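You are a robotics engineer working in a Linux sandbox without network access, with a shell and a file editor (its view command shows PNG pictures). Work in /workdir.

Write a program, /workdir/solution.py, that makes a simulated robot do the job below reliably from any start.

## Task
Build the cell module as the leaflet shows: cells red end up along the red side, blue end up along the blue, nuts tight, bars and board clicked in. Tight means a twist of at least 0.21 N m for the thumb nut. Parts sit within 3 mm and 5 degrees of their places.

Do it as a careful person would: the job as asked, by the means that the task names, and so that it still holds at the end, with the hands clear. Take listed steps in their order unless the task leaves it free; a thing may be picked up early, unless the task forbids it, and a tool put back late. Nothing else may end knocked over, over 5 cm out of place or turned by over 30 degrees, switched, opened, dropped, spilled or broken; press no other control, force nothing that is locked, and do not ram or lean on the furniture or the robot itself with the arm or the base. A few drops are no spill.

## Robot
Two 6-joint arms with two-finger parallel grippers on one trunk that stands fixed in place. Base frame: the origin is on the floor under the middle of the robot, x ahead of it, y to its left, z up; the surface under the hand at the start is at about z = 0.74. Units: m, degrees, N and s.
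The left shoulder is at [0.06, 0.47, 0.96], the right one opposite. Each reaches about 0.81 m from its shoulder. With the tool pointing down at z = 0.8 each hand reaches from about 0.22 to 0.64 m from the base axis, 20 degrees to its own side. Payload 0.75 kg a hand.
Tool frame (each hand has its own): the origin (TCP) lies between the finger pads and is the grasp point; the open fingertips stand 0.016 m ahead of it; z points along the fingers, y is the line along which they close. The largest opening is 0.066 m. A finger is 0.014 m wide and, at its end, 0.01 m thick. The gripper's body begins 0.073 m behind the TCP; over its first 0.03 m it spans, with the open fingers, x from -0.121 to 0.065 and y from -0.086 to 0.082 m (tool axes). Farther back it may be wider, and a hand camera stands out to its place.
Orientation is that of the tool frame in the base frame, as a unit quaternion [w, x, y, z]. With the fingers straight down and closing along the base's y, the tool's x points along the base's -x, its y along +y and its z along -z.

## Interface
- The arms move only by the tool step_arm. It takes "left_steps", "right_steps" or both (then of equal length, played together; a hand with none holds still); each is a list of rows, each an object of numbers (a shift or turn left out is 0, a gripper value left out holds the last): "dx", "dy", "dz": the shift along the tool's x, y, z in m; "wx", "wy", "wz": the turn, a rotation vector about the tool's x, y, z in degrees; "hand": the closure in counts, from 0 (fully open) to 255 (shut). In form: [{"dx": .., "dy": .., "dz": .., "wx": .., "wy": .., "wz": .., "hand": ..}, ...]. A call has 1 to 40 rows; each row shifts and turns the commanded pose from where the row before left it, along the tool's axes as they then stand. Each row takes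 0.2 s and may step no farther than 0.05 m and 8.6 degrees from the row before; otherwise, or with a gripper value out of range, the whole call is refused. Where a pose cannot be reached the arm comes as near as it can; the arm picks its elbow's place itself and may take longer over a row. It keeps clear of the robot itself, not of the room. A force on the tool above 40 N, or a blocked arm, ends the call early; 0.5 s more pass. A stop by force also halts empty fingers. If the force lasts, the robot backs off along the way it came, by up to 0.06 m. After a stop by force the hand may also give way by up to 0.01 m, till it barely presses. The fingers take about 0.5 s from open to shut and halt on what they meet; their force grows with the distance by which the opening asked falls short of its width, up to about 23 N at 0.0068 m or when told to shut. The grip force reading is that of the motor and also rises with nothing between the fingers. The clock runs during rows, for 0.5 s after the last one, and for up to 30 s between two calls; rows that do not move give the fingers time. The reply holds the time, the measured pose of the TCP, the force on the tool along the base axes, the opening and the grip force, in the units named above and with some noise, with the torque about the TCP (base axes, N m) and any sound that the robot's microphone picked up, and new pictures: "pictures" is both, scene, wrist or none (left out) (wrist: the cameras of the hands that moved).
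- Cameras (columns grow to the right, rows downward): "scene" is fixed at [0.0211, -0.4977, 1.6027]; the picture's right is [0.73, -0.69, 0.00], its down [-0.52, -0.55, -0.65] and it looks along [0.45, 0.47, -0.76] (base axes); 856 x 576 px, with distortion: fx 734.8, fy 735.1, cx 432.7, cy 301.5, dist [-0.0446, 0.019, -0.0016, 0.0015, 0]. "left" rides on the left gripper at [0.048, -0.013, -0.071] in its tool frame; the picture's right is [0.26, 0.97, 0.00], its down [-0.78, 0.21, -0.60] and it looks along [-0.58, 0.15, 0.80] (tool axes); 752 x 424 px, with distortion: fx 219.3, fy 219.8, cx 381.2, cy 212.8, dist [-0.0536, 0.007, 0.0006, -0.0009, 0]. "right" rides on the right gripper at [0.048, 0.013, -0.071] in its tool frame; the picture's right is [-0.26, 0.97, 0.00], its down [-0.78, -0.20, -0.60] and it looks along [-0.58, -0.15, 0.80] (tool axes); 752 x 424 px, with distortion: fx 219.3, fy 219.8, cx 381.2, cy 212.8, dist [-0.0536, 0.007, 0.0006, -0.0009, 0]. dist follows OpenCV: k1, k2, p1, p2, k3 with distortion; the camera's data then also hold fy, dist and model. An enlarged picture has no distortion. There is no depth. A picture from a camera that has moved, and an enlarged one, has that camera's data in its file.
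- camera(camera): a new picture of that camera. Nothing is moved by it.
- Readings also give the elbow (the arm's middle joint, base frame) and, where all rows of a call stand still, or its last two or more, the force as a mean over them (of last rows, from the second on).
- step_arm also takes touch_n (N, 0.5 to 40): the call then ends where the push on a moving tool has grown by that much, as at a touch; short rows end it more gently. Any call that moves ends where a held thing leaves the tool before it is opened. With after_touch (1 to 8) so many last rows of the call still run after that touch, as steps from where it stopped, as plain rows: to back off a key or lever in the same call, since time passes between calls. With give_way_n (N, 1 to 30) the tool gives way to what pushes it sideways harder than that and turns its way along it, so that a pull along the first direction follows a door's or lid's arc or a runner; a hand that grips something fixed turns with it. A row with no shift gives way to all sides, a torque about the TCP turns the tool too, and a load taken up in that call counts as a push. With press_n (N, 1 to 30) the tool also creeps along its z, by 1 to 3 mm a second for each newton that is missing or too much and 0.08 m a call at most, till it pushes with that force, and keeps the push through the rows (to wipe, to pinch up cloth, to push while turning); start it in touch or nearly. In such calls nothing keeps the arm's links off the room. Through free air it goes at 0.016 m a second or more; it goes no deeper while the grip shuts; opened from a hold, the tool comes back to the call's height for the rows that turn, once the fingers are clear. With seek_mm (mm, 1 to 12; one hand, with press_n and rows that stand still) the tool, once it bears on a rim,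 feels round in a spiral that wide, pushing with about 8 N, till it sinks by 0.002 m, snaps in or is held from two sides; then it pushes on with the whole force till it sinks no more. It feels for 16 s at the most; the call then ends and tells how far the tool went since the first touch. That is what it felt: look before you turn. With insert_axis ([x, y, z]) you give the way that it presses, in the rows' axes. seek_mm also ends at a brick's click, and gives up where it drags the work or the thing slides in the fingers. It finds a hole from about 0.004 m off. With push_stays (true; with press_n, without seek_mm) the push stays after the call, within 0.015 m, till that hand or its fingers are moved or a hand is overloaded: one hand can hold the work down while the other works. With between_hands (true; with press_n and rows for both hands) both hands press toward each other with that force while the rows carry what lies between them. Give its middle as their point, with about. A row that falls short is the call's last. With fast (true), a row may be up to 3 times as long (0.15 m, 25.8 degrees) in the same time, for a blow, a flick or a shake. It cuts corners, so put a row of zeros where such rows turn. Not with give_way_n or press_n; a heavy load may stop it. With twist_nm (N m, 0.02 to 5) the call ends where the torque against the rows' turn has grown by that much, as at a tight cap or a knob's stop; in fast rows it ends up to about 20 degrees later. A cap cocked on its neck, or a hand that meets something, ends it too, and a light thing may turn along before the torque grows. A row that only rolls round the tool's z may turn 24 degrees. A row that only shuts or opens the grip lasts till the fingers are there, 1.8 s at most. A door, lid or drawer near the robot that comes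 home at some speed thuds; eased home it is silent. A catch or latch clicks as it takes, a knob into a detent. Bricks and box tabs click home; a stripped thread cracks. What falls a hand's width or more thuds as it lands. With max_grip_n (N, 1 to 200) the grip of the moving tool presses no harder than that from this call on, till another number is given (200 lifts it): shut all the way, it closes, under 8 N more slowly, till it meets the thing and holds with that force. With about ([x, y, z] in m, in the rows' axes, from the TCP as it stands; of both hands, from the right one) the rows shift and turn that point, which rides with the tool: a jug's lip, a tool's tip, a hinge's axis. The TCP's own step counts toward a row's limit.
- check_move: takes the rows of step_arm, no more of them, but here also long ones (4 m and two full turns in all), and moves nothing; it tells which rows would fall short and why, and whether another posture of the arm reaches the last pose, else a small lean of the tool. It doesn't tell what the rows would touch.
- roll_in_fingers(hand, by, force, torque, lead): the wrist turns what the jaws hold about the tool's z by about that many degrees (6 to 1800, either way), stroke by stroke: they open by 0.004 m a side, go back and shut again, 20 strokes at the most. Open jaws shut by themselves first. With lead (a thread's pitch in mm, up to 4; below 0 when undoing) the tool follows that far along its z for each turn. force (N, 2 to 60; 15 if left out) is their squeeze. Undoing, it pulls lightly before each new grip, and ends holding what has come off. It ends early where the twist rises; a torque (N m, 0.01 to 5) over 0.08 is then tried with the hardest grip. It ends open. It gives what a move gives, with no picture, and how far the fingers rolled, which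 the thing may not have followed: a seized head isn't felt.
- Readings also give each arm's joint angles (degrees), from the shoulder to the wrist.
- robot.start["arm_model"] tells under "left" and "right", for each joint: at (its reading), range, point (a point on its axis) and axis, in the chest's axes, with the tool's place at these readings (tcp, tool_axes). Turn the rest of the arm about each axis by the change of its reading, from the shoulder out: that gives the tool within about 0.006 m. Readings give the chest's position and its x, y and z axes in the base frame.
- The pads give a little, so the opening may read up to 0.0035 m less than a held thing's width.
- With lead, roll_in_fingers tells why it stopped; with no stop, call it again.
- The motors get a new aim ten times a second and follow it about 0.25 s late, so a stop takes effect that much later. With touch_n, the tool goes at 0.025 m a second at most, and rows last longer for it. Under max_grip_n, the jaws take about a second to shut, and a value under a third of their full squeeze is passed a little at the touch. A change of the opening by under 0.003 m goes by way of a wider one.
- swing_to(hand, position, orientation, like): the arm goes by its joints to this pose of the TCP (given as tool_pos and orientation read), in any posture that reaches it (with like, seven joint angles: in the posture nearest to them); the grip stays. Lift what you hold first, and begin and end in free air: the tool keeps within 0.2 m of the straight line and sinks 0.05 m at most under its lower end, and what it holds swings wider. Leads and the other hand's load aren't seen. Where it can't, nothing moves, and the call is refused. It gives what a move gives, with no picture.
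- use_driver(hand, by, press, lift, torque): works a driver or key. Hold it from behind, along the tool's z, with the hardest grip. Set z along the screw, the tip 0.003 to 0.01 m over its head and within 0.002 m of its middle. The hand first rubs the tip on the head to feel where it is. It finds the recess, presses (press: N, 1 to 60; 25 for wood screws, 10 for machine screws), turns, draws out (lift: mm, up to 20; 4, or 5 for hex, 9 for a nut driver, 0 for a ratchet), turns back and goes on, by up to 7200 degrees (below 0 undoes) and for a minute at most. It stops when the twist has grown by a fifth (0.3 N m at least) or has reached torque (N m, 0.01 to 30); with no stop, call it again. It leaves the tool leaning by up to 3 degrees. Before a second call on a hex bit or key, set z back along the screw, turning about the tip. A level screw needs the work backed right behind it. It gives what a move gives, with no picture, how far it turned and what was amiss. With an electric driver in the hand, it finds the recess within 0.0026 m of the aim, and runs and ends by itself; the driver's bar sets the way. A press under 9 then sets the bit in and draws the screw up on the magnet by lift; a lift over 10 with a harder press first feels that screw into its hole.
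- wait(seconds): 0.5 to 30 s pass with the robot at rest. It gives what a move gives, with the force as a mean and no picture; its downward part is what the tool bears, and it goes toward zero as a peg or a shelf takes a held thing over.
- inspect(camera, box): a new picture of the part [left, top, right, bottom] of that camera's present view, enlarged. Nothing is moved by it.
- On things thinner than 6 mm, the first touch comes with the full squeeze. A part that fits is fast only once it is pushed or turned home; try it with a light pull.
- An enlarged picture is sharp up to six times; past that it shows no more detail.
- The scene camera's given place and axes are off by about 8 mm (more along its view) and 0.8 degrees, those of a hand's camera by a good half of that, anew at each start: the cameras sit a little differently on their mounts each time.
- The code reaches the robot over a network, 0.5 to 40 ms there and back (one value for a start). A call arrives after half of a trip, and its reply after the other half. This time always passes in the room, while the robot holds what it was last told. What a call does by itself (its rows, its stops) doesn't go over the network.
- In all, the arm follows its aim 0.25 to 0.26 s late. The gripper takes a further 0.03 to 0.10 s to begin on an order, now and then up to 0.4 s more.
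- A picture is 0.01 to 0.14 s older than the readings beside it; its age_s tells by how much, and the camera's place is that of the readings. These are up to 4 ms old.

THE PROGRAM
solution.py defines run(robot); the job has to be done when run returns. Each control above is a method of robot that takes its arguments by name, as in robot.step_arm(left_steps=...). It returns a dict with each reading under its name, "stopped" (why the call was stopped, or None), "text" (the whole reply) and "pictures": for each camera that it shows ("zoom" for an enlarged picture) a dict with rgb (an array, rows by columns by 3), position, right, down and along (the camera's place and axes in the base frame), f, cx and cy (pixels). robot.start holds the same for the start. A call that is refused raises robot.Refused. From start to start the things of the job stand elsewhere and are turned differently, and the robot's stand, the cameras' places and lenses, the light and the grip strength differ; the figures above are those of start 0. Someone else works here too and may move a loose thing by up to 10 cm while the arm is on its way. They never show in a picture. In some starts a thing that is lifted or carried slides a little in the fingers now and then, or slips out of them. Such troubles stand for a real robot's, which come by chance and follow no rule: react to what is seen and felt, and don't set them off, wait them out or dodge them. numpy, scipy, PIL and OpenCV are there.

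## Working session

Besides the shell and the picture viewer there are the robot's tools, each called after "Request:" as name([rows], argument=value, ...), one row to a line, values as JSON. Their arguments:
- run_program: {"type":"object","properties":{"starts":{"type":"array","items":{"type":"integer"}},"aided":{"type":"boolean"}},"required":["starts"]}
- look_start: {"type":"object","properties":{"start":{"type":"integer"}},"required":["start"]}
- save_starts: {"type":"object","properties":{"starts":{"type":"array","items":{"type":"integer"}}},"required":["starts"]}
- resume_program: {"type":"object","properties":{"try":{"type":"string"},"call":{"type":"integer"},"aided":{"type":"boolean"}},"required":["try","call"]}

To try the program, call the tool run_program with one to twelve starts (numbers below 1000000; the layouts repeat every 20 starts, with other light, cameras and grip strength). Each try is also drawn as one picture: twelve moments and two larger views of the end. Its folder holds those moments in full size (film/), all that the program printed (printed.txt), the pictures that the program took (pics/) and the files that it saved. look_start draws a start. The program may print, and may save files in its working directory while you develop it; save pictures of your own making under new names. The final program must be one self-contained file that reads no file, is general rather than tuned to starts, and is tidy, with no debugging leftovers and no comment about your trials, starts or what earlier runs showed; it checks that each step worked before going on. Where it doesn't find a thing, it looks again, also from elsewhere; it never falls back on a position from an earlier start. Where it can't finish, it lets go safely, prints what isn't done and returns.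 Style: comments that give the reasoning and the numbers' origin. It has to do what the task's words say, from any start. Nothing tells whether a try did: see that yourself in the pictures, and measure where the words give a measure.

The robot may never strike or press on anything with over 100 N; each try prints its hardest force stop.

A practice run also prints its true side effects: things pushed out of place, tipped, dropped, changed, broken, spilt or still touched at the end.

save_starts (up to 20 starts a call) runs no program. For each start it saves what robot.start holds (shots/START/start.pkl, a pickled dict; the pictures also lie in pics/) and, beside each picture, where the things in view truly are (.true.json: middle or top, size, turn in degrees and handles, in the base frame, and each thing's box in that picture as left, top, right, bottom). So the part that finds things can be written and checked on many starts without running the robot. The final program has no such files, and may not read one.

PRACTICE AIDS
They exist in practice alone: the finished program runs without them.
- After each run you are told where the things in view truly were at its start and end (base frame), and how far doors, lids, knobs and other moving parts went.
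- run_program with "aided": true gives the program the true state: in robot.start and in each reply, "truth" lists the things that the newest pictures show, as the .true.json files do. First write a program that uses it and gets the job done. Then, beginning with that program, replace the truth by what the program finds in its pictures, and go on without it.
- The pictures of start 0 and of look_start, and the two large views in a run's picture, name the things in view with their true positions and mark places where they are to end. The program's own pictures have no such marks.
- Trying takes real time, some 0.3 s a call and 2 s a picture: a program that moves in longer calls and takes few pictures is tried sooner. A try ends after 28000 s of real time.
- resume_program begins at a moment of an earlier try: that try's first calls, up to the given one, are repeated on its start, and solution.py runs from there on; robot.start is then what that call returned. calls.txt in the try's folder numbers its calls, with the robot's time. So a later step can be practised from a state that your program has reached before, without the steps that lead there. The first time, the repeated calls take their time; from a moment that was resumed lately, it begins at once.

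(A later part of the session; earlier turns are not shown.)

```bash
cd /workdir && cat src/p9_job.py | sed -n 400,790p
```

```text
                raise Trouble(f"the {seat.kind} wouldn't go in")
            arm.descend(aim(), seat.depth + 6 * MM, low, pace=0.004)
            self.note("above", misfit())
            self.misfit = misfit
            snaps = arm.snaps
            height = arm.sink(aim(), seat.force, seat.depth)
            self.misfit = None
            self.note("sunk", misfit(), arm.snaps - snaps)
            if arm.snaps > snaps:
                break
            arm.relax()
            self.world.loosen(self.holder, flat_doubt(MM, 0.7 * DEG))
            self.loosen_held(arm, 0.7 * MM, 2 * DEG)
            self.watch(arm)
            self.note("seen", misfit())
            if -5 * MM < misfit()[2] < min(3 * MM, seat.depth / 3):
                break
            # Friction makes the hand stray the same way in each descent.
            allowance[:] = np.clip(allowance - 0.3 * misfit()[:2], -1.5 * MM, 1.5 * MM)
            arm.descend(aim(), low + 0.01, height, pace=0.004)
            arm.descend(aim(), low, low + 0.01, pace=0.004)
        seat.part = self.let_go(arm, self.holder, local, spread(*[0.5 * MM] * 3, DEG, DEG, 0.5 * DEG))
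        arm.descend(arm.tool.pose, 0.035, 0, pace=0.008)
        self.look(arm)
        self.note("left", misfit(), "verdict", self.world.verdicts.get(part), self.snaps())
        self.confirm(arm, seat)

    def confirm(self, arm, seat):
        """A part that the last picture doesn't show in its seat is looked for there from other sides,
        and counts as lost if that seat is seen to be empty."""
        part, verdicts = seat.part, [self.world.verdicts.get(seat.part, UNSEEN)]
        for roll in (0, 70, -70):
            if THERE not in verdicts and self.look_at(arm, part.middle, 0.33, roll):
                self.look(arm)
                self.check_module(arm)
                verdicts.append(self.world.verdicts.get(part, UNSEEN))
        if THERE not in verdicts and GONE in verdicts:
            self.lose(part)
            seat.part = None
            raise Trouble(f"the {seat.kind} didn't stay in its seat")

    def lose(self, part):
        self.world.tumbled.add(part.kind)
        self.world.forget(part)

    def press(self, seat):
        """Press a part home with fingers that hold nothing; a hand that grips it easily tears the catch open."""
        part = seat.part
        station = Station(CLICKING[seat.kind], part.pose, self.world.solids(but=[part]), seating=True)
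        cost, arm, grasp = choose(self.arms, [station])
        if cost == np.inf:
            raise Trouble(f"no hand can press on the {seat.kind}")
        way = inv(part.pose) @ station.best(arm, grasp)[1]
        arm.travel(part.pose @ way, 0.04, hand=WIDEST)
        self.look(arm)
        self.check_module(arm)
        arm.descend(part.pose @ way, 0.008, 0.04, pace=0.006, hand=grasp.width)
        height = arm.sink(part.pose @ way, seat.force + 6)
        arm.descend(arm.tool.pose, 0.035, 0, pace=0.006)
        self.note("pressed", seat.kind, arm.side, grasp.tilt, grasp.width, height, self.snaps())

    # ------------------------------------------------------------ the nuts

    def loosen_module(self, pivot, slide, spin):
        lever = carry(self.holder.pose[:3, 3] - pivot)
        self.world.loosen(self.holder, lever @ spread(slide, slide, 0, 0, 0, spin) @ lever.T)

    def draw_near(self, seat):
        """A nut needs an upright hand. Where neither reaches so far, pull the module nearer by that stud."""
        def pinch():
            return apply(self.holder.pose, (seat.local[0, 3], 0, 0.095))

        arm = min(self.arms, key=lambda arm: norm((pinch() - arm.chain.foot()[:3, 3])[:2]))
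        away = (pinch() - arm.chain.foot()[:3, 3]) * (1, 1, 0)
        # An upright hand reaches 0.59 m at the studs' height, and works well up to 0.02 m short of that.
        if norm(away) < 0.578:
            return
        for tilt in np.arange(8, 41, 4) * DEG:
            way = hand_pose((0, 0, 0), np.arctan2(away[1], away[0]), tilt) @ shift(*-PINCH)
            if arm.strain(shift(*pinch()) @ way) < 1:
                break
        arm.travel(shift(*pinch()) @ way, 0.06, hand=0.045)
        self.look(arm)
        arm.descend(shift(*pinch()) @ way, 0, 0.06, pace=0.008)
        arm.grip(0)
        before = apply(arm.tool.pose, PINCH)
        arm.glide(shift(*-(norm(away) - 0.565) * unit(away)) @ arm.tool.pose, pace=0.003, free=False)
        arm.relax()
        # The module's drag pulls the soft arm aside, so it counts where the hand got to.
        moved = (apply(arm.tool.pose, PINCH) - before) * (1, 1, 0)
        self.holder.correct(np.r_[moved, 0, 0, 0])
        self.loosen_module(pinch(), 5 * MM, 0.3 * DEG * norm(moved) / MM)
        self.note("drawn", arm.opening, moved)
        arm.grip(0.045)
        arm.descend(arm.tool.pose, 0.09, 0)
        self.look(arm)

    def slack(self, nut):
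        """How far a nut still stands over the top."""
        return nut.local[2, 3] - DECK * MM

    def screw(self, seat, leave=None):
        """Turn a nut down till it leaves no more than so much slack or, without that, till it is tight."""
        self.draw_near(seat)
        nut, grasp = seat.part, grasps("nut")[0]
        cost, arm, _ = choose(self.arms, [Station("nut", nut.pose, [], seating=True)], grasp)
        if cost == np.inf:
            raise Trouble("no hand can stand upright over a nut")

        def over(spot, wrist):
            # 3 mm higher than on the table, so that the fingertips clear the bars' frames.
            tool = shift(*spot[:2], nut.pose[2, 3] + 3 * MM) @ grasp.local
            return tool @ pose(rz(wrist - arm.solve(tool)[5]))

        # The camera tells the nut's height best with the top in the same picture.
        inward = self.holder.pose @ seat.local @ pose(rz(np.pi * (seat.local[0, 3] > 0))) @ grasp.local
        inward, opening = np.clip(arm.solve(inward)[5], -STROKE / 2, STROKE / 2), grasp.width + 0.012
        arm.travel(over(nut.middle, inward), 0.04, hand=opening)
        self.look(arm)
        self.check_module(arm)
        arm.descend(over(nut.middle, inward), 0.012, 0.04, pace=0.008)
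        anchor = None
        for _ in range(16):
            self.look(arm)
            self.note("slack", self.slack(nut) / MM, self.holder.pose[:3, 3], yaw_of(self.holder.pose) / DEG)
            if leave is not None and self.slack(nut) < leave:
                return
            arm.roll(-STROKE / 2 - arm.chain.q[5], 22 * DEG)
            # The place of the first grip is surer than the camera, unless the module has crept since.
            spot = nut.middle
            if anchor is not None:
                spot += np.clip((arm.chain.tool_at(anchor) @ arm.tool.local)[:3, 3] - spot, -1.2 * MM, 1.2 * MM)
            base = over(spot, -STROKE / 2)
            arm.descend(base, 0, arm.height_over(base), pace=0.004)
            arm.grip(0)
            anchor = arm.chain.q if anchor is None else anchor
            self.note("grip", arm.opening, gap(arm.tool.pose, base))
            if not arm.grips(grasp.width):
                arm.grip(opening)
                raise Trouble("the nut wasn't between the fingers")
            begin = arm.chain.q[5]
            tight = self.stroke(arm, base, near=self.slack(nut) < 2 * MM and leave is None)
            nut.correct(np.r_[0, 0, -LEAD * MM * (arm.chain.q[5] - begin) / (2 * np.pi), 0, 0, 0])
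            self.world.loosen(nut, spread(0, 0, 0.5 * MM, 0, 0, 0))
            self.loosen_module(nut.pose[:3, 3], MM, (4 if tight else 1) * DEG)
            arm.relax()
            arm.grip(opening)
            arm.descend(arm.tool.pose, 0.013, 0, pace=0.006)
            arm.roll(inward - arm.chain.q[5], 22 * DEG)
            if tight:
                self.look(arm)
                self.note("done", self.slack(nut) / MM, self.holder.pose[:3, 3], yaw_of(self.holder.pose) / DEG)
                # The camera tells the slack to about a millimetre.
                if self.slack(nut) < 2 * MM:
                    return
                raise Trouble("a nut jammed on its way down")
        raise Trouble("a nut wouldn't run down")

    def stroke(self, arm, base, near):
        """Turn the gripped nut by one stroke. While it runs free, that goes in one sweep, under a light
        push that starts the thread; after that in short steps, reading the twist. Returns whether it is tight."""
        if not near:
            arm.push(base, 3)
            if not arm.roll(STROKE, 15 * DEG, 0.15):
                return False
        height, firm = arm.height_over(base), 0
        while arm.chain.q[5] < STROKE / 2:
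            arm.roll((8 if arm.twist() < 0.18 else 3) * DEG, 4.1 * DEG)
            self.note("  ", arm.chain.q[5] / DEG, arm.twist())
            firm += arm.twist() > FIRM
            # Pads that slip on the nut also let the hand sink, and it must stay over the bars' frames.
            sunk = height - arm.height_over(base) > 2.5 * MM
            if arm.twist() > TIGHT or firm > 20 or sunk:
                self.note("firm", firm, height, arm.height_over(base))
                return arm.twist() > TIGHT or firm > 2
        return False

    # ------------------------------------------------------------ routes

    def target(self, seat):
        solids = self.world.solids(but=[arm.held for arm in self.arms])
        return Station(seat.kind, self.holder.pose @ seat.local, solids, seat.depth + 0.012, seating=True)

    def spots(self, part, rest):
        """Stations in the middle of the table at which a part can be left with room all round it."""
        others, points = self.world.solids(but=[part]), apply(rest, part.shape.points)
        outline = np.array([(x, y, 0.01) for x, y in itertools.product(*np.linspace(points.min(0), points.max(0), 4).T[:2])])
        places = np.array(list(itertools.product(np.arange(0.34, 0.57, 0.03), np.arange(-0.45, 0.46, 0.03), [TABLE])))
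        upright = part.kind in ROUND and abs(rest[2, 2]) > 0.9
        for yaw in [0] if upright else np.arange(0, 360 if part.kind == "top" else 180, 30) * DEG:
            covered = (places[:, None] + outline @ rz(yaw).T).reshape(-1, 3)
            room = np.min([solid.distance(covered) for solid in others]
                          + [norm((covered - spot)[:, :2], axis=1) for spot in self.shunned], 0)
            for place in places[room.reshape(len(places), -1).min(1) > 0.03]:
                yield Station(part.kind, pose(rz(yaw), place) @ rest, others)

    def by_way_of_table(self, part, seat, target, arms, before=(), only=None):
        """Cost, arm, grasp and first spot of the best way to the seat with a stop on the table, or else
        with two, for these arms and the stations that they serve first."""
        # The board can't stand by itself.
        spots = list(self.spots(part, seat.rest)) if part.kind != "board" else []
        for station, arm, grasp in itertools.product(before, arms, grasps(part.kind)):
            station.best(arm, grasp)
        best = best_stop(arms, before, spots, target, only)
        for last in sorted(spots, key=lambda spot: least(self.arms, [spot, target]))[:12:4]:
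            onward = choose(self.arms, [last, target])[0] + DETOUR
            if best[0] == np.inf and onward < np.inf:
                cost, *way = best_stop(arms, before, spots, last, only)
                best = (cost + onward, *way)
        return best

    def takings(self, giver, giving, target):
        """The grasps with which the other hand may take a part over, with the cost from there on, best first."""
        ideal, listed = choose(self.arms, [target])[0], []
        for grasp in grasps(target.kind):
            if (target.where @ grasp.local)[2, 2] < -0.8:
                by_table = np.inf if target.kind == "board" else ideal + DETOUR + 1
                listed.append((grasp.cost + min(target.best(giver.other, grasp)[0], by_table), grasp))
        return ((cost, grasp) for cost, grasp in sorted(listed, key=first) if cost < np.inf and passes(giving, grasp))

    def by_way_of_hands(self, source, target, giver):
        """Cost, arm and grasp of the best way to take up a part that the other hand has to take over."""
        best, rest = (np.inf, None, None), choose(self.arms, [target])[0] + 2 * DETOUR
        for bound, _, grasp in sorted(choices([giver], [source], None), key=first):
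            cost = grasp.cost + source.best(giver, grasp)[0] if bound + rest < best[0] else np.inf
            if cost + rest < best[0]:
                onward = next(self.takings(giver, grasp, target), [np.inf])[0]
                best = min(best, (cost + onward + 2 * DETOUR, giver, grasp), key=first)
        return best

    def obstacle(self, target):
        """A loose part that has fallen onto the module, or that keeps the hands from this seat."""
        loose = [part for kind in CARRIED for part in self.loose(kind)]
        for part in loose:
            if (np.abs(apply(inv(self.holder.pose), part.middle)[:2]) < (0.085, 0.045)).all():
                return part
        if choose(self.arms, [target])[0] == np.inf:
            return min(loose, key=lambda part: norm(part.middle - target.where[:3, 3]), default=None)

    def fetch(self, seat):
        """Take up the loose part that is the easiest to bring to this seat."""
        if seat.kind == "nut":
            self.draw_near(seat)
        target = self.target(seat)
        if obstacle := self.obstacle(target):
            return self.clear_away(obstacle)
        sources = {part: Station(part.kind, part.pose, self.world.solids(but=[part]), picking=True)
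                   for part in self.loose(seat.kind)}
        parts = sorted(sources, key=lambda part: least(self.arms, [sources[part]]))
        upness = {part: part.pose[:3, 2] @ target.where[:3, 2] for part in parts}
        nearest = sorted(parts, key=lambda part: least(self.arms, [sources[part], target]))
        routes = [choose(self.arms, [sources[part], target]) + (part,) for part in nearest[:3]]
        for n, part in enumerate([part for part in parts if upness[part] > 0.3][:3]):
            if min(map(first, routes)) > choose(self.arms, [target])[0] + DETOUR + 2 + 10 * n:
                routes.append(self.by_way_of_table(part, seat, target, self.arms, [sources[part]])[:3] + (part,))
        for part in [part for part in parts if upness[part] < 0.98][:3]:
            routes += [self.by_way_of_hands(sources[part], target, arm) + (part,) for arm in self.arms]
        cost, arm, grasp, part = min(routes, key=first, default=(np.inf, None, None, None))
        if not parts:
            raise Trouble(f"no {seat.kind} is to be seen")
        if cost == np.inf:
            return self.clear_away(parts[0])
        self.note("fetch", seat.kind, arm.side, grasp.tilt, "cost", cost, part.middle)
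        self.take(arm, part, sources[part], grasp)

    def deliver(self, arm, seat):
        """Bring the held part one leg nearer to its seat."""
        target, detour = self.target(seat), (np.inf,)
        if arm.fumbled:
            return self.lay_aside(arm, target)
        cost = choose([arm], [target], arm.grasp)[0]
        if cost > choose(self.arms, [target])[0] + DETOUR and (target.where @ arm.grasp.local)[2, 2] < -0.5:
            detour = self.by_way_of_table(arm.held, seat, target, [arm], only=arm.grasp)
        self.note("deliver", arm.side, arm.grasp.tilt, cost, detour[0])
        if detour[0] < cost:
            return self.set_down(arm, detour[3])
        if cost < np.inf:
            return self.insert(arm, seat, target)
        # A part that hangs badly is taken up afresh.
        for _, grasp in () if arm.slid() else self.takings(arm, arm.grasp, target):
            cost, offer, way = meeting(arm, grasp)
            if cost < np.inf:
                return self.hand_over(arm, grasp, offer, way)
        self.lay_aside(arm, target)

    # ------------------------------------------------------------ the whole of it

    def recover(self):
        """After a trouble: forget what has fallen from a hand, and lift the hands clear."""
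        for arm in self.arms:
            if arm.held:
                arm.grip(0)
                if arm.empty():
                    self.lose(arm.held)
                    arm.held = None
            arm.rise()

    def persist(self, action, *arguments, tries=5):
        """Do something, and after a trouble recover and do it again."""
        for attempt in range(tries):
            try:
                if attempt:
                    self.recover()
                return action(*arguments)
            except (Trouble, self.robot.Refused) as trouble:
                self.note("TROUBLE", trouble)
                last = trouble
                for arm in self.arms:
                    arm.mishaps.append(arm.tool.pose)
        raise Trouble(str(last))

    def advance(self, seat):
        for arm in self.arms:
            if arm.held:
                return self.deliver(arm, seat) if arm.held.kind == seat.kind else self.lay_aside(arm)
        self.missing = min(self.missing, self.lacking())
        if self.lacking() > self.missing or not self.loose(seat.kind):
            self.search()
        self.fetch(seat)

    def fill(self, seat):
        """A part takes five legs at the most; the others are for one that slips on the way."""
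        for arm in self.arms:
            arm.mishaps.clear()
        for _ in range(20):
            if seat.part:
                return
            self.mark()
            self.persist(self.advance, seat)
        raise Trouble(f"the {seat.kind} didn't get to its seat")

    def mark(self):
        pass

    def click_in(self, seat):
        """Each of these parts has to have snapped once more than it has popped. While the count is
        short, they are pressed, the latest first and most often."""
        self.fill(seat)
        filled = self.filled(CLICKING)
        for suspect in ([seat] * 2 + filled[::-1]) * 3:
            if self.snaps() < len(filled):
                self.mark()
                self.persist(self.press, suspect)
        if self.snaps() < len(filled):
            raise Trouble(f"the {seat.kind} wouldn't stay clicked in")

    def fasten(self, one, other):
        """One nut alone would tip the top up at the far stud, so the first is left a turn short till the
        second is tight. Tightening either adds to the load on both; the last pass proves it."""
        for seat, leave in ((one, 1.3 * MM), (other, None), (one, None), (other, None)):
            self.fill(seat)
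            self.mark()
            self.persist(self.screw, seat, leave)

    def build(self):
        self.persist(self.survey)
        while self.to_do:
            seats = self.steps[self.to_do[0]]
            if seats[0].kind == "nut":
                self.fasten(*seats)
            for seat in seats:
                (self.click_in if seat.kind in CLICKING else self.fill)(seat)
            self.to_do.pop(0)

    def put_away(self):
        """Leave on the table whatever a hand still holds, and take both hands out of the way."""
        self.recover()
        for arm in self.arms:
            if arm.held:
                self.lay_aside(arm)
        for arm in self.arms:
            arm.park()


def run(robot):
    job = Job(robot)
    for stage in (job.build, functools.partial(job.persist, job.put_away)):
        try:
            stage()
        except Trouble as trouble:
            print(f"Stopped: {trouble}.")
    print("Not done: " + "; ".join(job.to_do) + "." if job.to_do else "The module is built.")
```

```bash
cd /workdir && cat src/p7_arm.py
```

```text
# ---------------------------------------------------------------- moving an arm

# The TCP's height for long moves: a cell in the fingers then clears the finished module by 0.02 m.
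TRAVEL = TABLE + 0.21
# The part of a hand camera's picture that looks between and past the fingers.
BOX = [150, 0, 610, 259]


class Trouble(Exception):
    """A step didn't go as planned; the caller may try again."""


def blend(a, b, t):
    return nudged(a, t * gap(b, a))


def hand_pose(place, azimuth, tilt=0.0, roll=0.0):
    """The tool pointing down at a place, its tip swung out towards the azimuth by the tilt."""
    return pose(rz(azimuth) @ ry(-tilt) @ DOWN @ rz(roll), place)


def lowest(tools):
    """How far down the hand and a cell in its fingers reach, for each tool pose."""
    return (tools[..., 2, :3] @ np.array(HAND_BODY + [(0, 0, 0.065)]).T).min(-1) + tools[..., 2, 3]


def counts(width):
    return int(np.clip(round(255 * (1 - width / WIDEST)), 0, 255))


class Arm(Limb):
    """Moves the true tool, allowing for the arm's errors and for its joints' friction."""

    # A moving joint trails its command by a bias and a friction band. These first guesses come
    # from stepping each joint to and fro; every move then refines them.
    BIAS = np.array([0, -0.4, -0.1, 0, 0.15, -0.05]) * DEG
    BAND = np.array([0.15, 0.7, 0.55, 0.25, 0.3, 0.28]) * DEG
    # N m per radian, from the torque that the readings show for a joint's lag.
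    STIFFNESS = np.array([43, 265, 227, 10, 37, 10.4])
    # Joint ranges from arm_model with a reserve; the elbow is kept off its stretch, where it is vague.
    LOWEST = np.array([-165, -95, 26, -160, 12, -165]) * DEG
    HIGHEST = np.array([165, 68.5, 170, 160, 121, 165]) * DEG

    def __init__(self, robot, world, side):
        super().__init__(robot.start, world, side)
        self.robot, self.reply = robot, robot.start
        self.command, self.astray = pose_in(robot.start, side), True
        self.friction = np.c_[self.BIAS, self.BAND]
        self.friction_doubt = np.tile(spread(0.3 * DEG, 0.1 * DEG), (6, 1, 1))
        self.heading = np.zeros(6)
        self.held, self.grasp, self.parked, self.snaps = None, None, False, 0
        self.mishaps, self.fumbled = [], False

    def strain(self, tools):
        """For true tool poses, a cost that grows as the elbow nears its stretch and the other joints
        their limits; inf beyond them. Poses like one at which something went wrong cost more."""
        q = angles(inv(self.chain.foot()) @ tools) - self.chain.errors[:6]
        room = np.minimum(q - self.LOWEST, self.HIGHEST - q) / DEG
        cost = np.square(np.maximum(1 - room / [20, 12, 25, 40, 20, 20], 0)) @ [1, 1, 3, 2, 2, 1]
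        for mishap in self.mishaps:
            parallel = (tools[..., :3, :3] * mishap[:3, :3]).sum((-1, -2)) > 1 + 2 * np.cos(25 * DEG)
            cost += 4 * (parallel & (norm(tools[..., :2, 3] - mishap[:2, 3], axis=-1) < 0.02))
        return np.where((room > 0).all(-1), cost + 0.1 * q[..., 5] ** 2, np.inf)

    def solve(self, tool):
        q = self.chain.angles_for(tool @ inv(self.tool.local))
        if q is None:
            raise Trouble(f"the {self.side} arm can't reach a pose on its way")
        return q

    def commanded(self):
        q = angles(shift(*-self.shoulder) @ self.command)
        return self.chain.q if np.isnan(q).any() else q

    def listen(self, reply):
        """A catch snaps as it takes and pops as it comes undone; the count tells how many hold."""
        heard = " ".join(re.findall(r"heard:.*", reply["text"]))
        self.snaps += heard.count("snap") - heard.count("pop")
        return reply

    def hear(self, reply):
        self.reply = self.listen(reply)
        for arm in (self, self.other):
            arm.opening = reply[arm.side + "_grip_width"]
            arm.follow(pose_in(reply, arm.side))
        return reply

    def lose_command(self):
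        """After a stop, or a call that steers itself, the command is only known to be near the tool."""
        self.command = pose_in(self.reply, self.side)
        self.astray = "pose is now the measured one" not in self.reply["text"]
        self.heading[:] = 0

    def send(self, commands, hand=None):
        """Play a list of joint commands as rows."""
        rows = []
        for q in commands:
            target = shift(*self.shoulder) @ frames(q)[-1]
            step = gap(target, self.command)
            # A row may go 0.05 m and 8.6 degrees.
            for left in range(int(max(norm(step[:3]) / 0.048, norm(step[3:]) / (8.3 * DEG))) + 1, 0, -1):
                then = blend(self.command, target, 1 / left)
                row = gap(inv(self.command) @ then, np.eye(4)) / [1, 1, 1, DEG, DEG, DEG]
                rows.append(dict(zip(("dx", "dy", "dz", "wx", "wy", "wz"), row.tolist())))
                self.command = then
        if hand is not None:
            rows[0]["hand"] = counts(hand)
        for k in range(0, len(rows), 40):
            self.hear(self.robot.step_arm(**{self.side + "_steps": rows[k:k + 40]}))
            if self.reply["stopped"]:
                self.lose_command()
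                raise Trouble(f"the {self.side} arm was stopped: {self.reply['stopped']}")
            if self.held and self.empty():
                raise Trouble(f"the {self.held.kind} slipped out of the {self.side} hand")

    def trace(self, path, hand=None, free=True):
        """Go through joint readings, leading each joint by its friction in the way that it turns."""
        begin = before = self.chain.q
        lead, commands = self.commanded() - before, []
        for q in path:
            turning = np.abs(q - before) > 0.04 * DEG
            self.heading = np.where(turning, np.sign(q - before), self.heading)
            lead = np.where(turning, self.friction[:, 0] + self.friction[:, 1] * self.heading, lead)
            before = np.where(turning, q, before)
            commands.append(before + lead)
        self.send(commands, hand)
        if free:
            self.learn_friction(np.abs(before - begin) > 0, norm(before - begin))

    def learn_friction(self, turned, travel):
        trail = self.commanded() - self.chain.q
        self.friction_doubt[:, 0, 0] += (0.05 * DEG) ** 2 + (0.005 * travel) ** 2
        for j in np.flatnonzero(turned):
            row, doubt = np.array([1, self.heading[j]]), self.friction_doubt[j]
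            gain = doubt @ row / (row @ doubt @ row + (0.15 * DEG) ** 2)
            self.friction[j] += gain * np.clip(trail[j] - row @ self.friction[j], -DEG, DEG)
            doubt -= np.outer(gain, row @ doubt)

    @staticmethod
    def eased(step, pace):
        """Fractions of a way at pace metres (or 200 times as many degrees) a row, slow at both ends."""
        rows = int(1.25 * max(norm(step[:3]) / pace, norm(step[3:]) / (200 * pace * DEG))) + 1
        speed = np.minimum(np.minimum(np.arange(rows), np.arange(rows)[::-1]) + 1, 3)
        return np.cumsum(speed) / speed.sum()

    def glide(self, target, pace=0.015, hand=None, free=True):
        """A straight move of the true tool."""
        here = self.tool.pose
        self.trace([self.solve(blend(here, target, t)) for t in self.eased(gap(target, here), pace)], hand, free)

    def regain_command(self):
        """swing_to is the one call that sets the command outright; it needs free air."""
        if self.astray:
            here = self.reply
            self.command = pose_in(here, self.side)
            self.hear(self.robot.swing_to(hand=self.side, position=here[self.side + "_tool_pos"],
                                          orientation=here[self.side + "_orientation"],
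                                          like=here[self.side + "_joint angles"]))
            self.astray = False

    def swing(self, target, hand=None):
        """A long move by the joints, which neither dips below its ends nor bulges towards the leaflet."""
        self.regain_command()
        begin, end = self.chain.q, self.solve(target)
        swept = max(np.abs(end - begin).max(), norm(gap(target, self.tool.pose)[3:]))
        floor = min(lowest(self.tool.pose), lowest(target), TABLE + 0.16)
        front = max(self.tool.pose[0, 3], target[0, 3], 0.62)
        path = []
        for t in self.eased(np.r_[0.5 * norm((end - begin)[:3]), 0, 0, swept], 0.035):
            q = begin + t * (end - begin)
            tool = self.chain.tool_at(q)
            kept = self.chain.angles_for(shift(min(front - tool[0, 3], 0), 0, max(floor - lowest(tool), 0)) @ tool)
            path.append(q if kept is None or t > 0.999 else kept)
        self.trace(path, hand)

    def lifted(self, tool, rise):
        """The pose so much higher, its tip swung outwards as far as reaching it takes."""
        tool = shift(z=rise) @ tool
        sideways = unit(np.cross(tool[:3, 3] - self.shoulder, UP))
        for swung in np.arange(0, 40, 2) * DEG:
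            for back in (0, 0.02, 0.04) if swung > 30 * DEG else (0,):
                there = nudged(tool, np.r_[back * np.cross(sideways, UP), swung * sideways])
                if self.strain(there) < np.inf:
                    return there
        return tool

    def rise(self):
        if self.tool.pose[2, 3] < TRAVEL - 0.02:
            if self.astray:
                self.glide(self.lifted(self.tool.pose, 0.035), pace=0.008, free=False)
                self.regain_command()
            self.descend(self.tool.pose, TRAVEL - self.tool.pose[2, 3], 0, pace=0.02)

    def descend(self, base, to, start, pace=0.012, hand=None):
        """Go straight down or up over a pose, between two heights above it."""
        shares = self.eased(np.r_[to - start, np.zeros(5)], pace)
        offset = gap(self.tool.pose, self.lifted(base, start))
        self.trace([self.solve(nudged(self.lifted(base, start + t * (to - start)), offset * max(1 - 2 * t, 0)))
                    for t in shares], hand)

    def travel(self, base, to, hand=None):
        """Over everything on the table to a height above a pose."""
        self.other.park()
        self.rise()
        top = max(TRAVEL - base[2, 3], to)
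        self.parked = False
        self.swing(self.lifted(base, top), hand)
        if top > to:
            self.descend(base, to, top, pace=0.02)

    def park(self):
        if not self.parked:
            self.rise()
            self.swing(hand_pose((0.27, 0.42 * self.outward, TABLE + 0.28), -0.2 * self.outward))
            self.parked = True

    def grip(self, width):
        self.hear(self.robot.step_arm(**{self.side + "_steps": [{"hand": counts(width)}]}))
        if self.reply["stopped"]:
            self.lose_command()

    def grips(self, width):
        """The pads give, so the opening reads about 1 mm less than what lies between them."""
        return abs(self.opening - width + MM) < 3 * MM

    def empty(self):
        return self.opening < 2 * MM

    def slid(self, since=None):
        """Whether the held part has slid by a third of the pads' length, or swung, from its grasp or a later pose."""
        moved = self.held.local @ (self.grasp.local if since is None else inv(since))
        return norm(apply(moved, PINCH) - PINCH) > 7 * MM or norm(turn_of(moved[:3, :3])) > 12 * DEG

    def step_note(self, goal):
        pass

    def height_over(self, base):
        return self.tool.pose[2, 3] - base[2, 3]

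    def push(self, base, force):
        """Press the fingertips straight down, over a pose. The joints are springs, so each is
        commanded on by its share of the torque; a lower pose alone would also shove sideways."""
        links = [self.chain.foot() @ m for m in frames(self.chain.q + self.chain.offsets(self.chain.q))]
        give = -force * jacobian(links, apply(self.tool.pose, PINCH))[2] / self.STIFFNESS
        self.heading = np.where(np.abs(give) > 0.1 * DEG, np.sign(give), self.heading)
        lead = self.friction[:, 0] + self.friction[:, 1] * self.heading
        end = self.solve(shift(z=self.height_over(base)) @ base) + lead + give
        self.send(np.linspace(self.commanded(), end, 2 + int(force / 2.5))[1:])

    def relax(self):
        """Take the tension out of the joints, so that the hand stays put when the fingers open."""
        self.heading[:] = 0
        self.send([self.chain.q + self.friction[:, 0]])

    def sink(self, base, force, rim=0.0):
        """Lower the tool towards a pose in short steps, till something snaps in, or it bears on something
        and a push takes it no farther; nothing is expected above the rim. The force reading is mostly
        friction, so the touch is told by the tool's falling behind. Returns its height over the pose."""
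        goal, snaps = self.height_over(base), self.snaps
        for _ in range(30):
            goal -= 3 * MM
            self.trace([self.solve(shift(z=goal) @ base)], free=goal > rim + 3 * MM)
            height = self.height_over(base)
            self.step_note(goal)
            if height - goal > 3 * MM:
                for share in np.linspace(0, force, 2 + force // 7)[1:]:
                    if self.snaps <= snaps and self.height_over(base) > height - 2.5 * MM:
                        self.push(base, share)
                goal = self.height_over(base)
                if goal > height - 2.5 * MM:
                    break
            if self.snaps > snaps or height < -8 * MM:
                break
        return self.height_over(base)

    def roll(self, angle, pace, twist=None):
        """Turn the wrist alone, at pace a row, till the torque against it has grown by twist.
        Returns whether it was stopped."""
        count = int(abs(angle) / pace) + 1
        rows = [{"wz": angle / count / DEG}] * count
        for k in range(0, count, 40):
            self.hear(self.robot.step_arm(**{self.side + "_steps": rows[k:k + 40]}, **{"twist_nm": twist} if twist else {}))
            if self.reply["stopped"]:
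                self.lose_command()
                return True
            self.command = self.command @ pose(rz(angle / count * len(rows[k:k + 40])))
        return False

    def twist(self):
        """The torque that the wrist's motor puts out, clockwise as the tool looks."""
        return -np.dot(self.reply[self.side + "_ft_torque"], pose_in(self.reply, self.side)[:3, 2])

    def view(self):
        return self.view_of(self.listen(self.robot.inspect(camera=self.side, box=BOX))["pictures"]["zoom"])

    def viewpoint(self, spot, distance, roll):
        """The least tilted tool pose from which the camera has the spot in the middle of what it sees
        past the fingers, or None."""
        back = shift(*-apply(self.mount, distance * unit(np.array([0, -0.42, 1]))))
        for tilt in np.arange(-10, 50, 5) * DEG:
            tool = hand_pose(spot, np.arctan2(*(spot - self.shoulder)[1::-1]), tilt, roll) @ back
            if self.strain(tool) < 1.2:
                return tool
```

```bash
cd /workdir && cat src/p5_map.py
```

```text
# ---------------------------------------------------------------- the map

class Body:
    """Anything that the map places: a pose in its parent's frame, with slots for that pose's error."""

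    def __init__(self, parent, local):
        self.parent, self.local, self.slots = parent, local, None

    @property
    def pose(self):
        return self.local if self.parent is None else self.parent.pose @ self.local

    def correct(self, error):
        self.local = nudged(self.local, error)

    def leverage(self):
        """The nudge of this body for an error in each slot of the map."""
        rows, axes = np.zeros((6, Map.SLOTS)), EYE
        if self.parent is not None:
            above = self.parent.pose
            rows, axes = carry(self.pose[:3, 3] - above[:3, 3]) @ self.parent.leverage(), above[:3, :3]
        rows[:, self.slots] = both(axes)
        return rows


class Chain(Body):
    """An arm. Its tool is not where the motors say: each joint is off by a fixed angle and by one
    that grows with the load on it, and the shoulder stands a little shifted and tilted."""

    # The task gives 2 to 6 degrees for the sum of them at the tool.
    DOUBT = spread(*[1.3 * DEG] * 3, *[2.5 * DEG] * 3, *[6 * MM] * 3, *[0.7 * DEG] * 2, 0.02, 0.02, 0.1, 0.1)

    def __init__(self, shoulder):
        super().__init__(None, np.eye(4))
        self.shoulder, self.errors, self.q = shoulder, np.zeros(15), np.zeros(6)

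    def foot(self):
        return pose(turn([*self.errors[9:11], 0]), self.shoulder + self.errors[6:9])

    @staticmethod
    def load(q):
        """The lever of the hand's weight about the four joints that can bear it."""
        links = frames(q)
        return jacobian(links, apply(links[5], (-0.015, 0, 0)))[2, 1:5]

    def offsets(self, q):
        return self.errors[:6] + np.r_[0, self.errors[11:] * self.load(q), 0]

    def tool_at(self, q):
        return self.foot() @ frames(q + self.offsets(q))[-1]

    def angles_for(self, tool):
        q = angles(inv(self.foot()) @ tool)
        return None if np.isnan(q).any() else q - self.offsets(q - self.errors[:6])

    def place(self, q):
        self.q, self.local = q, self.tool_at(q)

    def correct(self, error):
        self.errors = self.errors + error
        self.place(self.q)

    def leverage(self):
        foot, point = self.foot(), self.local[:3, 3]
        joints = jacobian([foot @ m for m in frames(self.q + self.offsets(self.q))], point)
        rows = np.zeros((6, Map.SLOTS))
        rows[:, self.slots] = np.c_[joints, carry(point - foot[:3, 3])[:, :5], joints[:, 1:5] * self.load(self.q)]
        return rows


class Part(Body, Solid):
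    def __init__(self, kind, where):
        super().__init__(None, where)
        self.kind, self.sightings = kind, 0

    @property
    def shape(self):
        return shape_of(self.kind, self.pose)

    @property
    def base(self):
        """A seated top hides the holder, and stands in for it."""
        return self.parent if self.kind == "top" and isinstance(self.parent, Part) else self

    def snapshot(self):
        return Solid(self.shape, self.pose)


def flat_doubt(sideways, turned):
    """The doubt of a part that rests on something level."""
    return spread(sideways, sideways, 0.2 * MM, 0.1 * DEG, 0.1 * DEG, turned)


# The doubt of a first guess at a part in one of its rests, and at one that may lie at any slant.
LEVEL, SLANTED = flat_doubt(5 * MM, 4 * DEG), spread(5 * MM, 5 * MM, 8 * MM, *[10 * DEG] * 3)
# How far two pictures of one part disagree on its place, since the arm has moved in between.
BETWEEN_VIEWS = spread(*[1.2 * MM] * 3, *[0.5 * DEG] * 3)
UNSEEN, GONE, DOUBTFUL, THERE = range(4)


@functools.cache
def ways_to_lie(kind):
    """The rests of a kind, and after them slants some 22 degrees apart, for a part that leans on something."""
    ways, around = list(RESTS[kind]), 2 * np.pi if kind == "top" else np.pi
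    for tilt in np.linspace(0, np.pi, 9):
        count = 1 if kind in ROUND else int(np.sin(tilt) * around / (22 * DEG)) + 1
        for side in np.arange(count) * around / count:
            rest = pose(rx(tilt) @ rz(side))
            solid = Solid(shape_of(kind, rest), shift(z=-apply(rest, SHAPES[kind].points)[:, 2].min()) @ rest)
            seen = Swatches(solid, [], solid.middle + 0.4 * UP, 40)
            colour = max((colour for _, colour, _ in RESTS[kind]), key=list(seen.colours).count)
            points = apply(inv(solid.pose), seen.points[seen.colours == colour]) / MM
            if len(points):
                ways.append((solid.pose, colour, points[norm(points - points.mean(0), axis=1).argmin()]))
    return ways


class Map:
    """One Kalman filter over both arms' errors, the cameras' mounts and the poses of all parts,
    so that every picture both calibrates the arm and places the parts that it shows."""

    SLOTS = 240
    AREA = np.array([[0.2, -0.64], [0.84, 0.64]])

    def __init__(self):
        self.doubt = np.zeros((self.SLOTS, self.SLOTS))
        self.bodies, self.suspects, self.templates, self.verdicts = [], [], {}, {}
        # The kinds of which a part has been dropped or can't be found, and may lie anyhow.
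        self.tumbled, self.lost = set(), []

    def add(self, body, doubt):
        taken = [slot for b in self.bodies for slot in b.slots]
        body.slots = np.setdiff1d(np.arange(self.SLOTS), taken)[:len(doubt)]
        self.bodies.append(body)
        self.loosen(body, doubt, keep=0)
        return body

    def remove(self, body):
        self.bodies.remove(body)

    def forget(self, part):
        """Drop a part that isn't where it was; that place remains the first one to search."""
        part.local, part.parent = part.pose, None
        self.lost.append(part)
        self.remove(part)

    def loosen(self, body, doubt, keep=1.0):
        self.doubt[body.slots] *= keep
        self.doubt[:, body.slots] *= keep
        self.doubt[np.ix_(body.slots, body.slots)] += doubt

    def attach(self, part, parent, local, doubt):
        part.parent, part.local = parent, local
        self.loosen(part, doubt, keep=0)

    def parts(self, kind=None):
        found = [b for b in self.bodies if isinstance(b, Part) and kind in (None, b.kind) and b not in self.suspects]
        return sorted(found, key=lambda part: list(SHAPES).index(part.kind))

    def solids(self, but=()):
        return [part.snapshot() for part in self.parts() if part not in but]

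    def between(self, body, camera):
        """Leverage on the pose of a body as a camera sees it."""
        return body.leverage() - carry(body.pose[:3, 3] - camera.pose[:3, 3]) @ camera.leverage()

    def surprise(self, rows, information, evidence):
        """The square of how many spreads the map would have to move for this evidence."""
        doubt = rows @ self.doubt @ rows.T
        pull = np.linalg.solve(np.eye(len(rows)) + information @ doubt, evidence)
        return pull @ doubt @ pull

    def absorb(self, rows, information, evidence):
        cross = self.doubt @ rows.T
        gain = cross @ inv(np.eye(len(rows)) + information @ rows @ cross)
        error = gain @ evidence
        self.doubt -= gain @ information @ cross.T
        self.doubt = (self.doubt + self.doubt.T) / 2
        for body in self.bodies:
            body.correct(error[body.slots])

    def locate(self, view, part, new=False, strict=False):
        """Fit one part to the picture and learn from it, if enough of its edges and colours agree.
        Says whether it is THERE, GONE, DOUBTFUL or, with too little of it in view, UNSEEN."""
        solid, rows = part.snapshot(), self.between(part, view.camera)
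        others = view.backdrop or self.solids(but=[part])
        if view.scale(solid.middle) > 1.4 / MM:
            solid.shape = CLOSE_UPS.get(part.kind, part.shape)
        marks = apply(solid.pose, solid.shape.points[solid.shape.tints != HIDDEN][::3])
        screens = [p for p in self.parts() if p is not part and p.kind not in HOUSINGS]
        clear = first_hits(screens, view.eye, unit(marks - view.eye))[0] > norm(marks - view.eye, axis=1)
        shown = (view.sees(marks) & clear).mean()
        if shown < (0.15 if not new else 0.6 if solid.shape.radius > 0.08 else 0.75):
            return UNSEEN
        doubt = rows @ self.doubt @ rows.T + spread(*[0.5 * MM] * 3, *[0.3 * DEG] * 3)
        outline, information, evidence = self.best_fit(view, part, solid.shape, doubt, others)
        if len(outline.points) < FEWEST_EDGES:
            return UNSEEN
        solid = outline.solid
        if new and any(p.distance(solid.middle[None])[0] < 4 * MM for p in screens):
            return UNSEEN
        agreement, merit = outline.agreement(), Swatches(solid, others, view.eye, 30).merit(view)
        self.report(view, part, outline, agreement, shown, merit)
        strict = strict or new or self.uncertainty(view, part) > 0.012
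        # A cell is often first seen among others, which spoils its colours; other parts lie on bare table.
        needed = 0.68 if new and part.kind != "cell" else 0.55 if strict else 0.35
        # Held up in the air, the strip mirrors the room, so its edges alone have to tell.
        if view.backdrop and part.kind == "strip" and agreement > 0.75:
            needed = 0
        if agreement + max(merit - 0.75, 0) < (0.75 if strict else 0.6) or merit < needed:
            return UNSEEN if shown < 0.5 else GONE if agreement < 0.35 and merit < 0.4 else DOUBTFUL
        # The shapes are right to about 0.15 mm, which limits how well their size tells their distance.
        ray = solid.middle - view.eye
        blur = spread(*[0.1 * MM] * 3, *[0.15 * MM / solid.shape.radius] * 3)
        blur[:3, :3] += np.outer(ray, ray) * (0.2 * MM / solid.shape.radius) ** 2
        softer = inv(np.eye(6) + information @ blur)
        information, evidence = softer @ information, softer @ evidence
        # A first guess at a part's place, or a place that it has left, says nothing about the arm;
        # nor does the leaflet, whose print and lean are known only roughly.
        if part.kind == "leaflet":
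            self.loosen(part, flat_doubt(0.01, 3 * DEG), keep=0)
            rows = part.leverage()
        elif part.base.parent is None and (new or self.surprise(rows, information, evidence) > 25):
            self.loosen(part.base, flat_doubt(0.02, 10 * DEG))
        self.absorb(rows, information, evidence)
        view.pose, part.sightings = view.camera.pose, part.sightings + 1
        return THERE

    @staticmethod
    def best_fit(view, part, shape, doubt, others):
        """A long part's long edges fit anywhere along it, and a row of like features fits one place along;
        so where the first fit leaves doubt, shifts along the part are tried as well."""
        best = outline, _, _ = fit(view, Solid(shape, part.pose), doubt, others)
        if part.kind not in LONG or part.base.parent is not None or outline.agreement() < 0.3:
            return best
        slips = [s * PITCHES[part.kind] for s in SIDES if part.kind in PITCHES and outline.agreement() < 0.95]
        if outline.crosswise.sum() > 5 and outline.agreement(outline.crosswise) < 0.4:
            slips += [s * slip * MM for slip in range(5, 31, 5) for s in SIDES]
        needed = outline.agreement() + (0.05 if part.kind in PITCHES else 0.12)
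        for along in map(shift, slips):
            rival, information, evidence = fit(view, Solid(shape, part.pose @ along), doubt + flat_doubt(2 * MM, 0),
                                               others, guess=outline.solid.pose @ along)
            if (len(rival.points) > 0.7 * len(outline.points) and rival.agreement() > needed
                    and rival.crosswise.sum() > 5 and rival.agreement(rival.crosswise) > 0.6):
                best = rival, information, evidence + information @ gap(part.pose @ along, part.pose)
                needed = rival.agreement()
                Map.report_slide(part, along, outline, rival)  # dev
        return best

    def seek(self, view, part, slide):
        """Look for a member of the module up to about twice slide from where the map has it, and
        take the rest of the module along. Returns whether it was found."""
        base, basis = part.base, root(flat_doubt(slide, 5 * slide))
        home, x = base.local, align(view, part.snapshot(), basis, self.solids(but=[part]))
        base.local = nudged(part.pose, basis @ x) @ inv(part.pose) @ home
        self.loosen(base, flat_doubt(9 * MM, 3 * DEG))
        found = self.locate(view, part) == THERE
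        if not found:
            base.local = home
        return found

    def bare(self, view, solid):
        """Whether the picture shows nothing but table where a solid would stand, and 10 mm round it."""
        steps = np.arange(-0.1, 0.1, 3 * MM)
        points = np.stack(np.meshgrid(solid.middle[0] + steps, solid.middle[1] + steps, TABLE), -1).reshape(-1, 3)
        points = points[solid.distance(points) < 0.01]
        hidden = first_hits(self.solids(), view.eye, unit(points - view.eye))[0] < np.inf
        points = points[view.sees(points) & ~hidden]
        share = (view.rate(points, WOOD, 2) > 0.25).mean() if len(points) else 1
        self.report_bare(share, len(points))
        return share > 0.75

    def report_bare(self, *args):
        pass

    def report(self, *args):
        pass

    def uncertainty(self, view, part):
        rows = self.between(part, view.camera)[:2]
        return np.sqrt(np.trace(rows @ self.doubt @ rows.T))

    def template(self, kind, way, towards):
        """Swatches of a resting part, for the nearest of a few directions from which it may be seen."""
        key = (kind, way, *towards)
        if key not in self.templates:
            rest = ways_to_lie(kind)[way][0]
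            solid = Solid(shape_of(kind, rest), rest)
            eye = solid.middle + 0.4 * rz(towards[0] * 30 * DEG) @ ry(towards[1] * 15 * DEG) @ UP
            # A cell may stand in the rack, and the board in its stand, which hide their feet.
            housed = way == 0 and kind in ("cell", "board")
            cover = [Solid(COLLAR, shift())] if housed else []
            self.templates[key] = Swatches(solid, cover, eye, 36 if kind == "rack" else 16, ground=not housed)
        return self.templates[key]

    def guesses(self, view, kind, way=0, near=None):
        """Scores and poses, the best first, at which the picture has the colours of a part that the map lacks."""
        rest, colour, key = ways_to_lie(kind)[way]
        key, slanted = apply(rest, np.array(key) * MM), way >= len(RESTS[kind])
        upright = kind in ROUND and abs(rest[2, 2]) > 0.99
        step = (8 if kind == "rack" else 2 if upright else 4) * MM
        spots = np.stack(np.meshgrid(*(np.arange(a, b, step) for a, b in self.AREA.T), TABLE + key[2]), -1)
        spots = spots[view.sees(spots) & (near is None or norm((spots - near)[..., :2], axis=-1) < 0.07)]
        if slanted:
            spots = np.concatenate([spots, self.piled(spots)])
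        blur = min(step, 3 * MM) * 0.8 * view.f / (view.eye[2] - TABLE)
        spots = spots[view.rate(spots, colour, blur) > 0.45]
        depth, behind = first_hits(self.solids(), view.eye, unit(spots - view.eye))
        spots = spots[(depth > norm(spots - view.eye, axis=1) + 4 * MM) & (behind != colour) & (behind != HIDDEN)]
        to = unit(view.eye - spots)
        bins = np.rint(np.c_[np.arctan2(to[:, 1], to[:, 0]) / (30 * DEG), np.arccos(to[:, 2]) / (15 * DEG)])
        found = []
        for azimuth, slant in np.unique(bins, axis=0):
            here = spots[(bins == (azimuth, slant)).all(1)]
            for yaw in np.arange(0, 360, 360 if upright else 12 if slanted else 6):
                swatches, axes = self.template(kind, way, (round(azimuth - yaw / 30) % 12, slant)), rz(yaw * DEG)
                if colour not in swatches.colours:
                    continue
                points = here[:, None] + (swatches.points - key) @ axes.T
                rates = view.rate(points, swatches.colours, blur)
                # A slanted part leans on another, so round it may be anything but its own colour.
                if slanted:
                    rates = np.where(swatches.colours == WOOD, 1 - view.rate(points, colour, 1), rates)
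                scores = swatches.score(rates)
                found += [(scores[i], pose(axes, here[i] - axes @ key) @ rest)
                          for i in np.argsort(-scores)[:400 if upright else 4] if scores[i] > 0.45]
        kept, known = [], [part for part in self.parts() if part.kind not in HOUSINGS]
        for score, where in sorted(found, key=first, reverse=True):
            middle = apply(where, SHAPES[kind].middle)
            if all(norm(middle - other) > 0.018 or where[:3, 2] @ axis < 0 for other, axis in kept):
                kept.append((middle, where[:3, 2]))
                where = where if slanted else self.raised(kind, where, view)
                if all(part.distance(apply(where, [SHAPES[kind].middle]))[0] > 4 * MM for part in known):
                    yield score, where

    def piled(self, spots):
        """Those of the spots that have a part under them, raised by its height there."""
        sky = np.array([0.5, 0, 50.0])
        rays = unit(spots - sky)
        depth = first_hits([p for p in self.parts() if p.kind != "leaflet"], sky, rays)[0]
        under = depth < np.inf
        return spots[under] + np.outer(sky[2] + rays[under, 2] * depth[under] - TABLE, UP)

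    def judge(self, views, kind, where, doubt):
        """Fit a guess to each picture in turn, and then to each again. Returns how well its edges and
        colours then agree on average (2 at best), and where it has got to."""
        others, scores, slanted = self.solids(), [], doubt is SLANTED
        for view in views * min(len(views), 2):
            solid = Solid(shape_of(kind, where), where)
            outline, information, evidence = fit(view, solid, doubt + BETWEEN_VIEWS, others)
            softer = inv(np.eye(6) + information @ BETWEEN_VIEWS)
            doubt = doubt @ inv(np.eye(6) + softer @ information @ doubt)
            where = nudged(where, doubt @ softer @ evidence)
            shown = len(outline.points) >= FEWEST_EDGES
            scores.append(outline.agreement() + Swatches(solid, others, view.eye, 30).merit(view) if shown else 1.1)
        solid = Solid(solid.shape, where)
        sunk = max(TABLE - 4 * MM - apply(where, solid.shape.points)[:, 2].min(), 0)
        # A fit may slide onto a part that the map has already, or into the rack.
        buried = any(other.distance(solid.middle[None])[0] < MM for other in others)
        # What seems to lean on the leaflet is printed on it.
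        buried |= slanted and clearance(solid, self.parts("leaflet")) < 0.01
        # A slant is freer to fit than a rest, and unlikely with nothing to lean on, or upside down.
        handicap = slanted * (0.05 + 15 * clearance(solid, others) + 0.3 * (where[2, 2] < -0.9))
        return np.mean(scores[-len(views):]) - 40 * sunk - buried - handicap, where

    def best_guess(self, views, kind, near=None):
        """Score, pose and doubt of the likeliest way for a part to lie that may lie anyhow. Guesses are
        short-listed by their colours, then by their edges in one picture, and last by all the pictures."""
        rests, best = len(RESTS[kind]), (0, None, None)
        for ways, doubt in ((range(rests), LEVEL), (range(rests, len(ways_to_lie(kind))), SLANTED)):
            for view in views if best[0] < 1.8 else ():
                listed = [guess for way in ways for guess in itertools.islice(self.guesses(view, kind, way, near), 3)]
                for pictures, count in (([view], 20), ([view] + [v for v in views if v is not view], 3))[:len(views)]:
                    listed = sorted(listed, key=first, reverse=True)[:count]
                    listed = [self.judge(pictures, kind, where, doubt) for _, where in listed]
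                best = max([best] + [(score, where, doubt) for score, where in listed], key=first)
                [Map.report_guess(*g, doubt is SLANTED) for g in listed]  # dev
        Map.report_ranked(kind, len(views))  # dev
        return best

    def enter(self, view, kind, where, doubt):
        """Add a part that was placed through a camera, and so shares that camera's errors on the table."""
        part = self.add(Part(kind, where), doubt)
        part.score = 1
        ray = where[:3, 3] - view.eye
        onto = np.zeros((6, 6))
        onto[:3, :3], onto[5, 5] = EYE - np.outer(ray, UP) / ray[2], 1
        self.derive(part, onto @ carry(ray) @ view.camera.leverage(), doubt)
        return part

    def discover(self, view, kind, unsettled):
        """Add the parts of this kind that the picture shows as they are laid out, and that the map lacks."""
        failures = 0
        for _, where in self.guesses(view, kind):
            middle = apply(where, [SHAPES[kind].middle])
            if any(p.distance(middle)[0] < (0.04 if p in unsettled else 4 * MM) for p in self.parts(kind)
                   if kind not in HOUSINGS):
                continue
            new = [self.enter(view, kind, where, LEVEL)]
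            if kind == "board" and self.lacks("stand"):
                new.append(self.add(Part("stand", shift(z=-6 * MM)), flat_doubt(MM, DEG)))
                new[1].parent = new[0]
            if self.locate(view, new[0], new=True) == THERE:
                for stand in new[1:]:
                    self.rebase(stand, None)
            else:
                failures += 1
                for part in new:
                    self.remove(part)
            if failures == 5 or not self.lacks(kind):
                break

    def lacks(self, kind):
        return COUNTS[kind] - len(self.parts(kind))

    def rebase(self, part, parent):
        """Let a part ride with another parent, staying where it is and as well known as it is."""
        rows, where = part.leverage(), part.pose
        if parent is not None:
            rows = both(parent.pose[:3, :3].T) @ self.between(part, parent)
            where = inv(parent.pose) @ where
        part.parent, part.local = parent, where
        self.derive(part, rows, 0)

    def derive(self, part, rows, own):
        cross = rows @ self.doubt
        self.doubt[part.slots], self.doubt[:, part.slots] = cross, cross.T
        self.doubt[np.ix_(part.slots, part.slots)] = own + cross @ rows.T

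    def raised(self, kind, where, view):
        """A cell that stands in the rack stands on its floor."""
        for rack in self.parts("rack") if kind == "cell" else ():
            if rack.distance(where[None, :3, 3])[0] < 2 * MM:
                ray = apply(where, (0, 0, CELL_LENGTH)) - view.eye
                return shift(*ray * RACK_FLOOR / ray[2]) @ where
        return where

    def study(self, view):
        """Check the known parts against a picture, large and unlike ones first, drop the loose ones
        that are gone, and add new ones."""
        self.verdicts = verdicts = {}
        tried = {}
        for part in 2 * self.parts():
            unsure = self.uncertainty(view, part)
            # While the camera is unsure by a good part of the cells' spacing, one could pass for another.
            vague = unsure > 0.012 and part.kind in ("cell", "stand")
            if not (vague or verdicts.get(part) == THERE or unsure > 0.6 * tried.get(part, np.inf)):
                verdicts[part], tried[part] = self.locate(view, part), unsure
        known = self.parts()
        unsettled = [part for part in known if self.uncertainty(view, part) > 0.008]
        # A part that doesn't fit stands aside, so that it can be found anew if it was shifted or misread.
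        self.suspects = [part for part in known if verdicts.get(part) in (GONE, DOUBTFUL) and part.parent is None
                         and not any(other.parent is part for other in known)
                         and (part.kind not in ROUND or part not in unsettled)][:8]
        for kind in RESTS:
            if self.lacks(kind) and kind not in self.tumbled:
                self.discover(view, kind, unsettled)
            # The parts that are printed on the leaflet must not be taken for real ones.
            if kind == "leaflet" and self.lacks(kind):
                self.suspects = [part for part in self.suspects if part.kind != kind]
        new = [part for part in self.parts() if part not in known]
        while self.suspects:
            part = self.suspects.pop()
            replaced = any(p.kind == part.kind and norm(p.middle - part.middle) < 0.02 for p in new)
            if replaced or self.lacks(part.kind) < 0:
                self.remove(part)
            elif verdicts[part] == GONE and part not in unsettled:
                self.forget(part)
```

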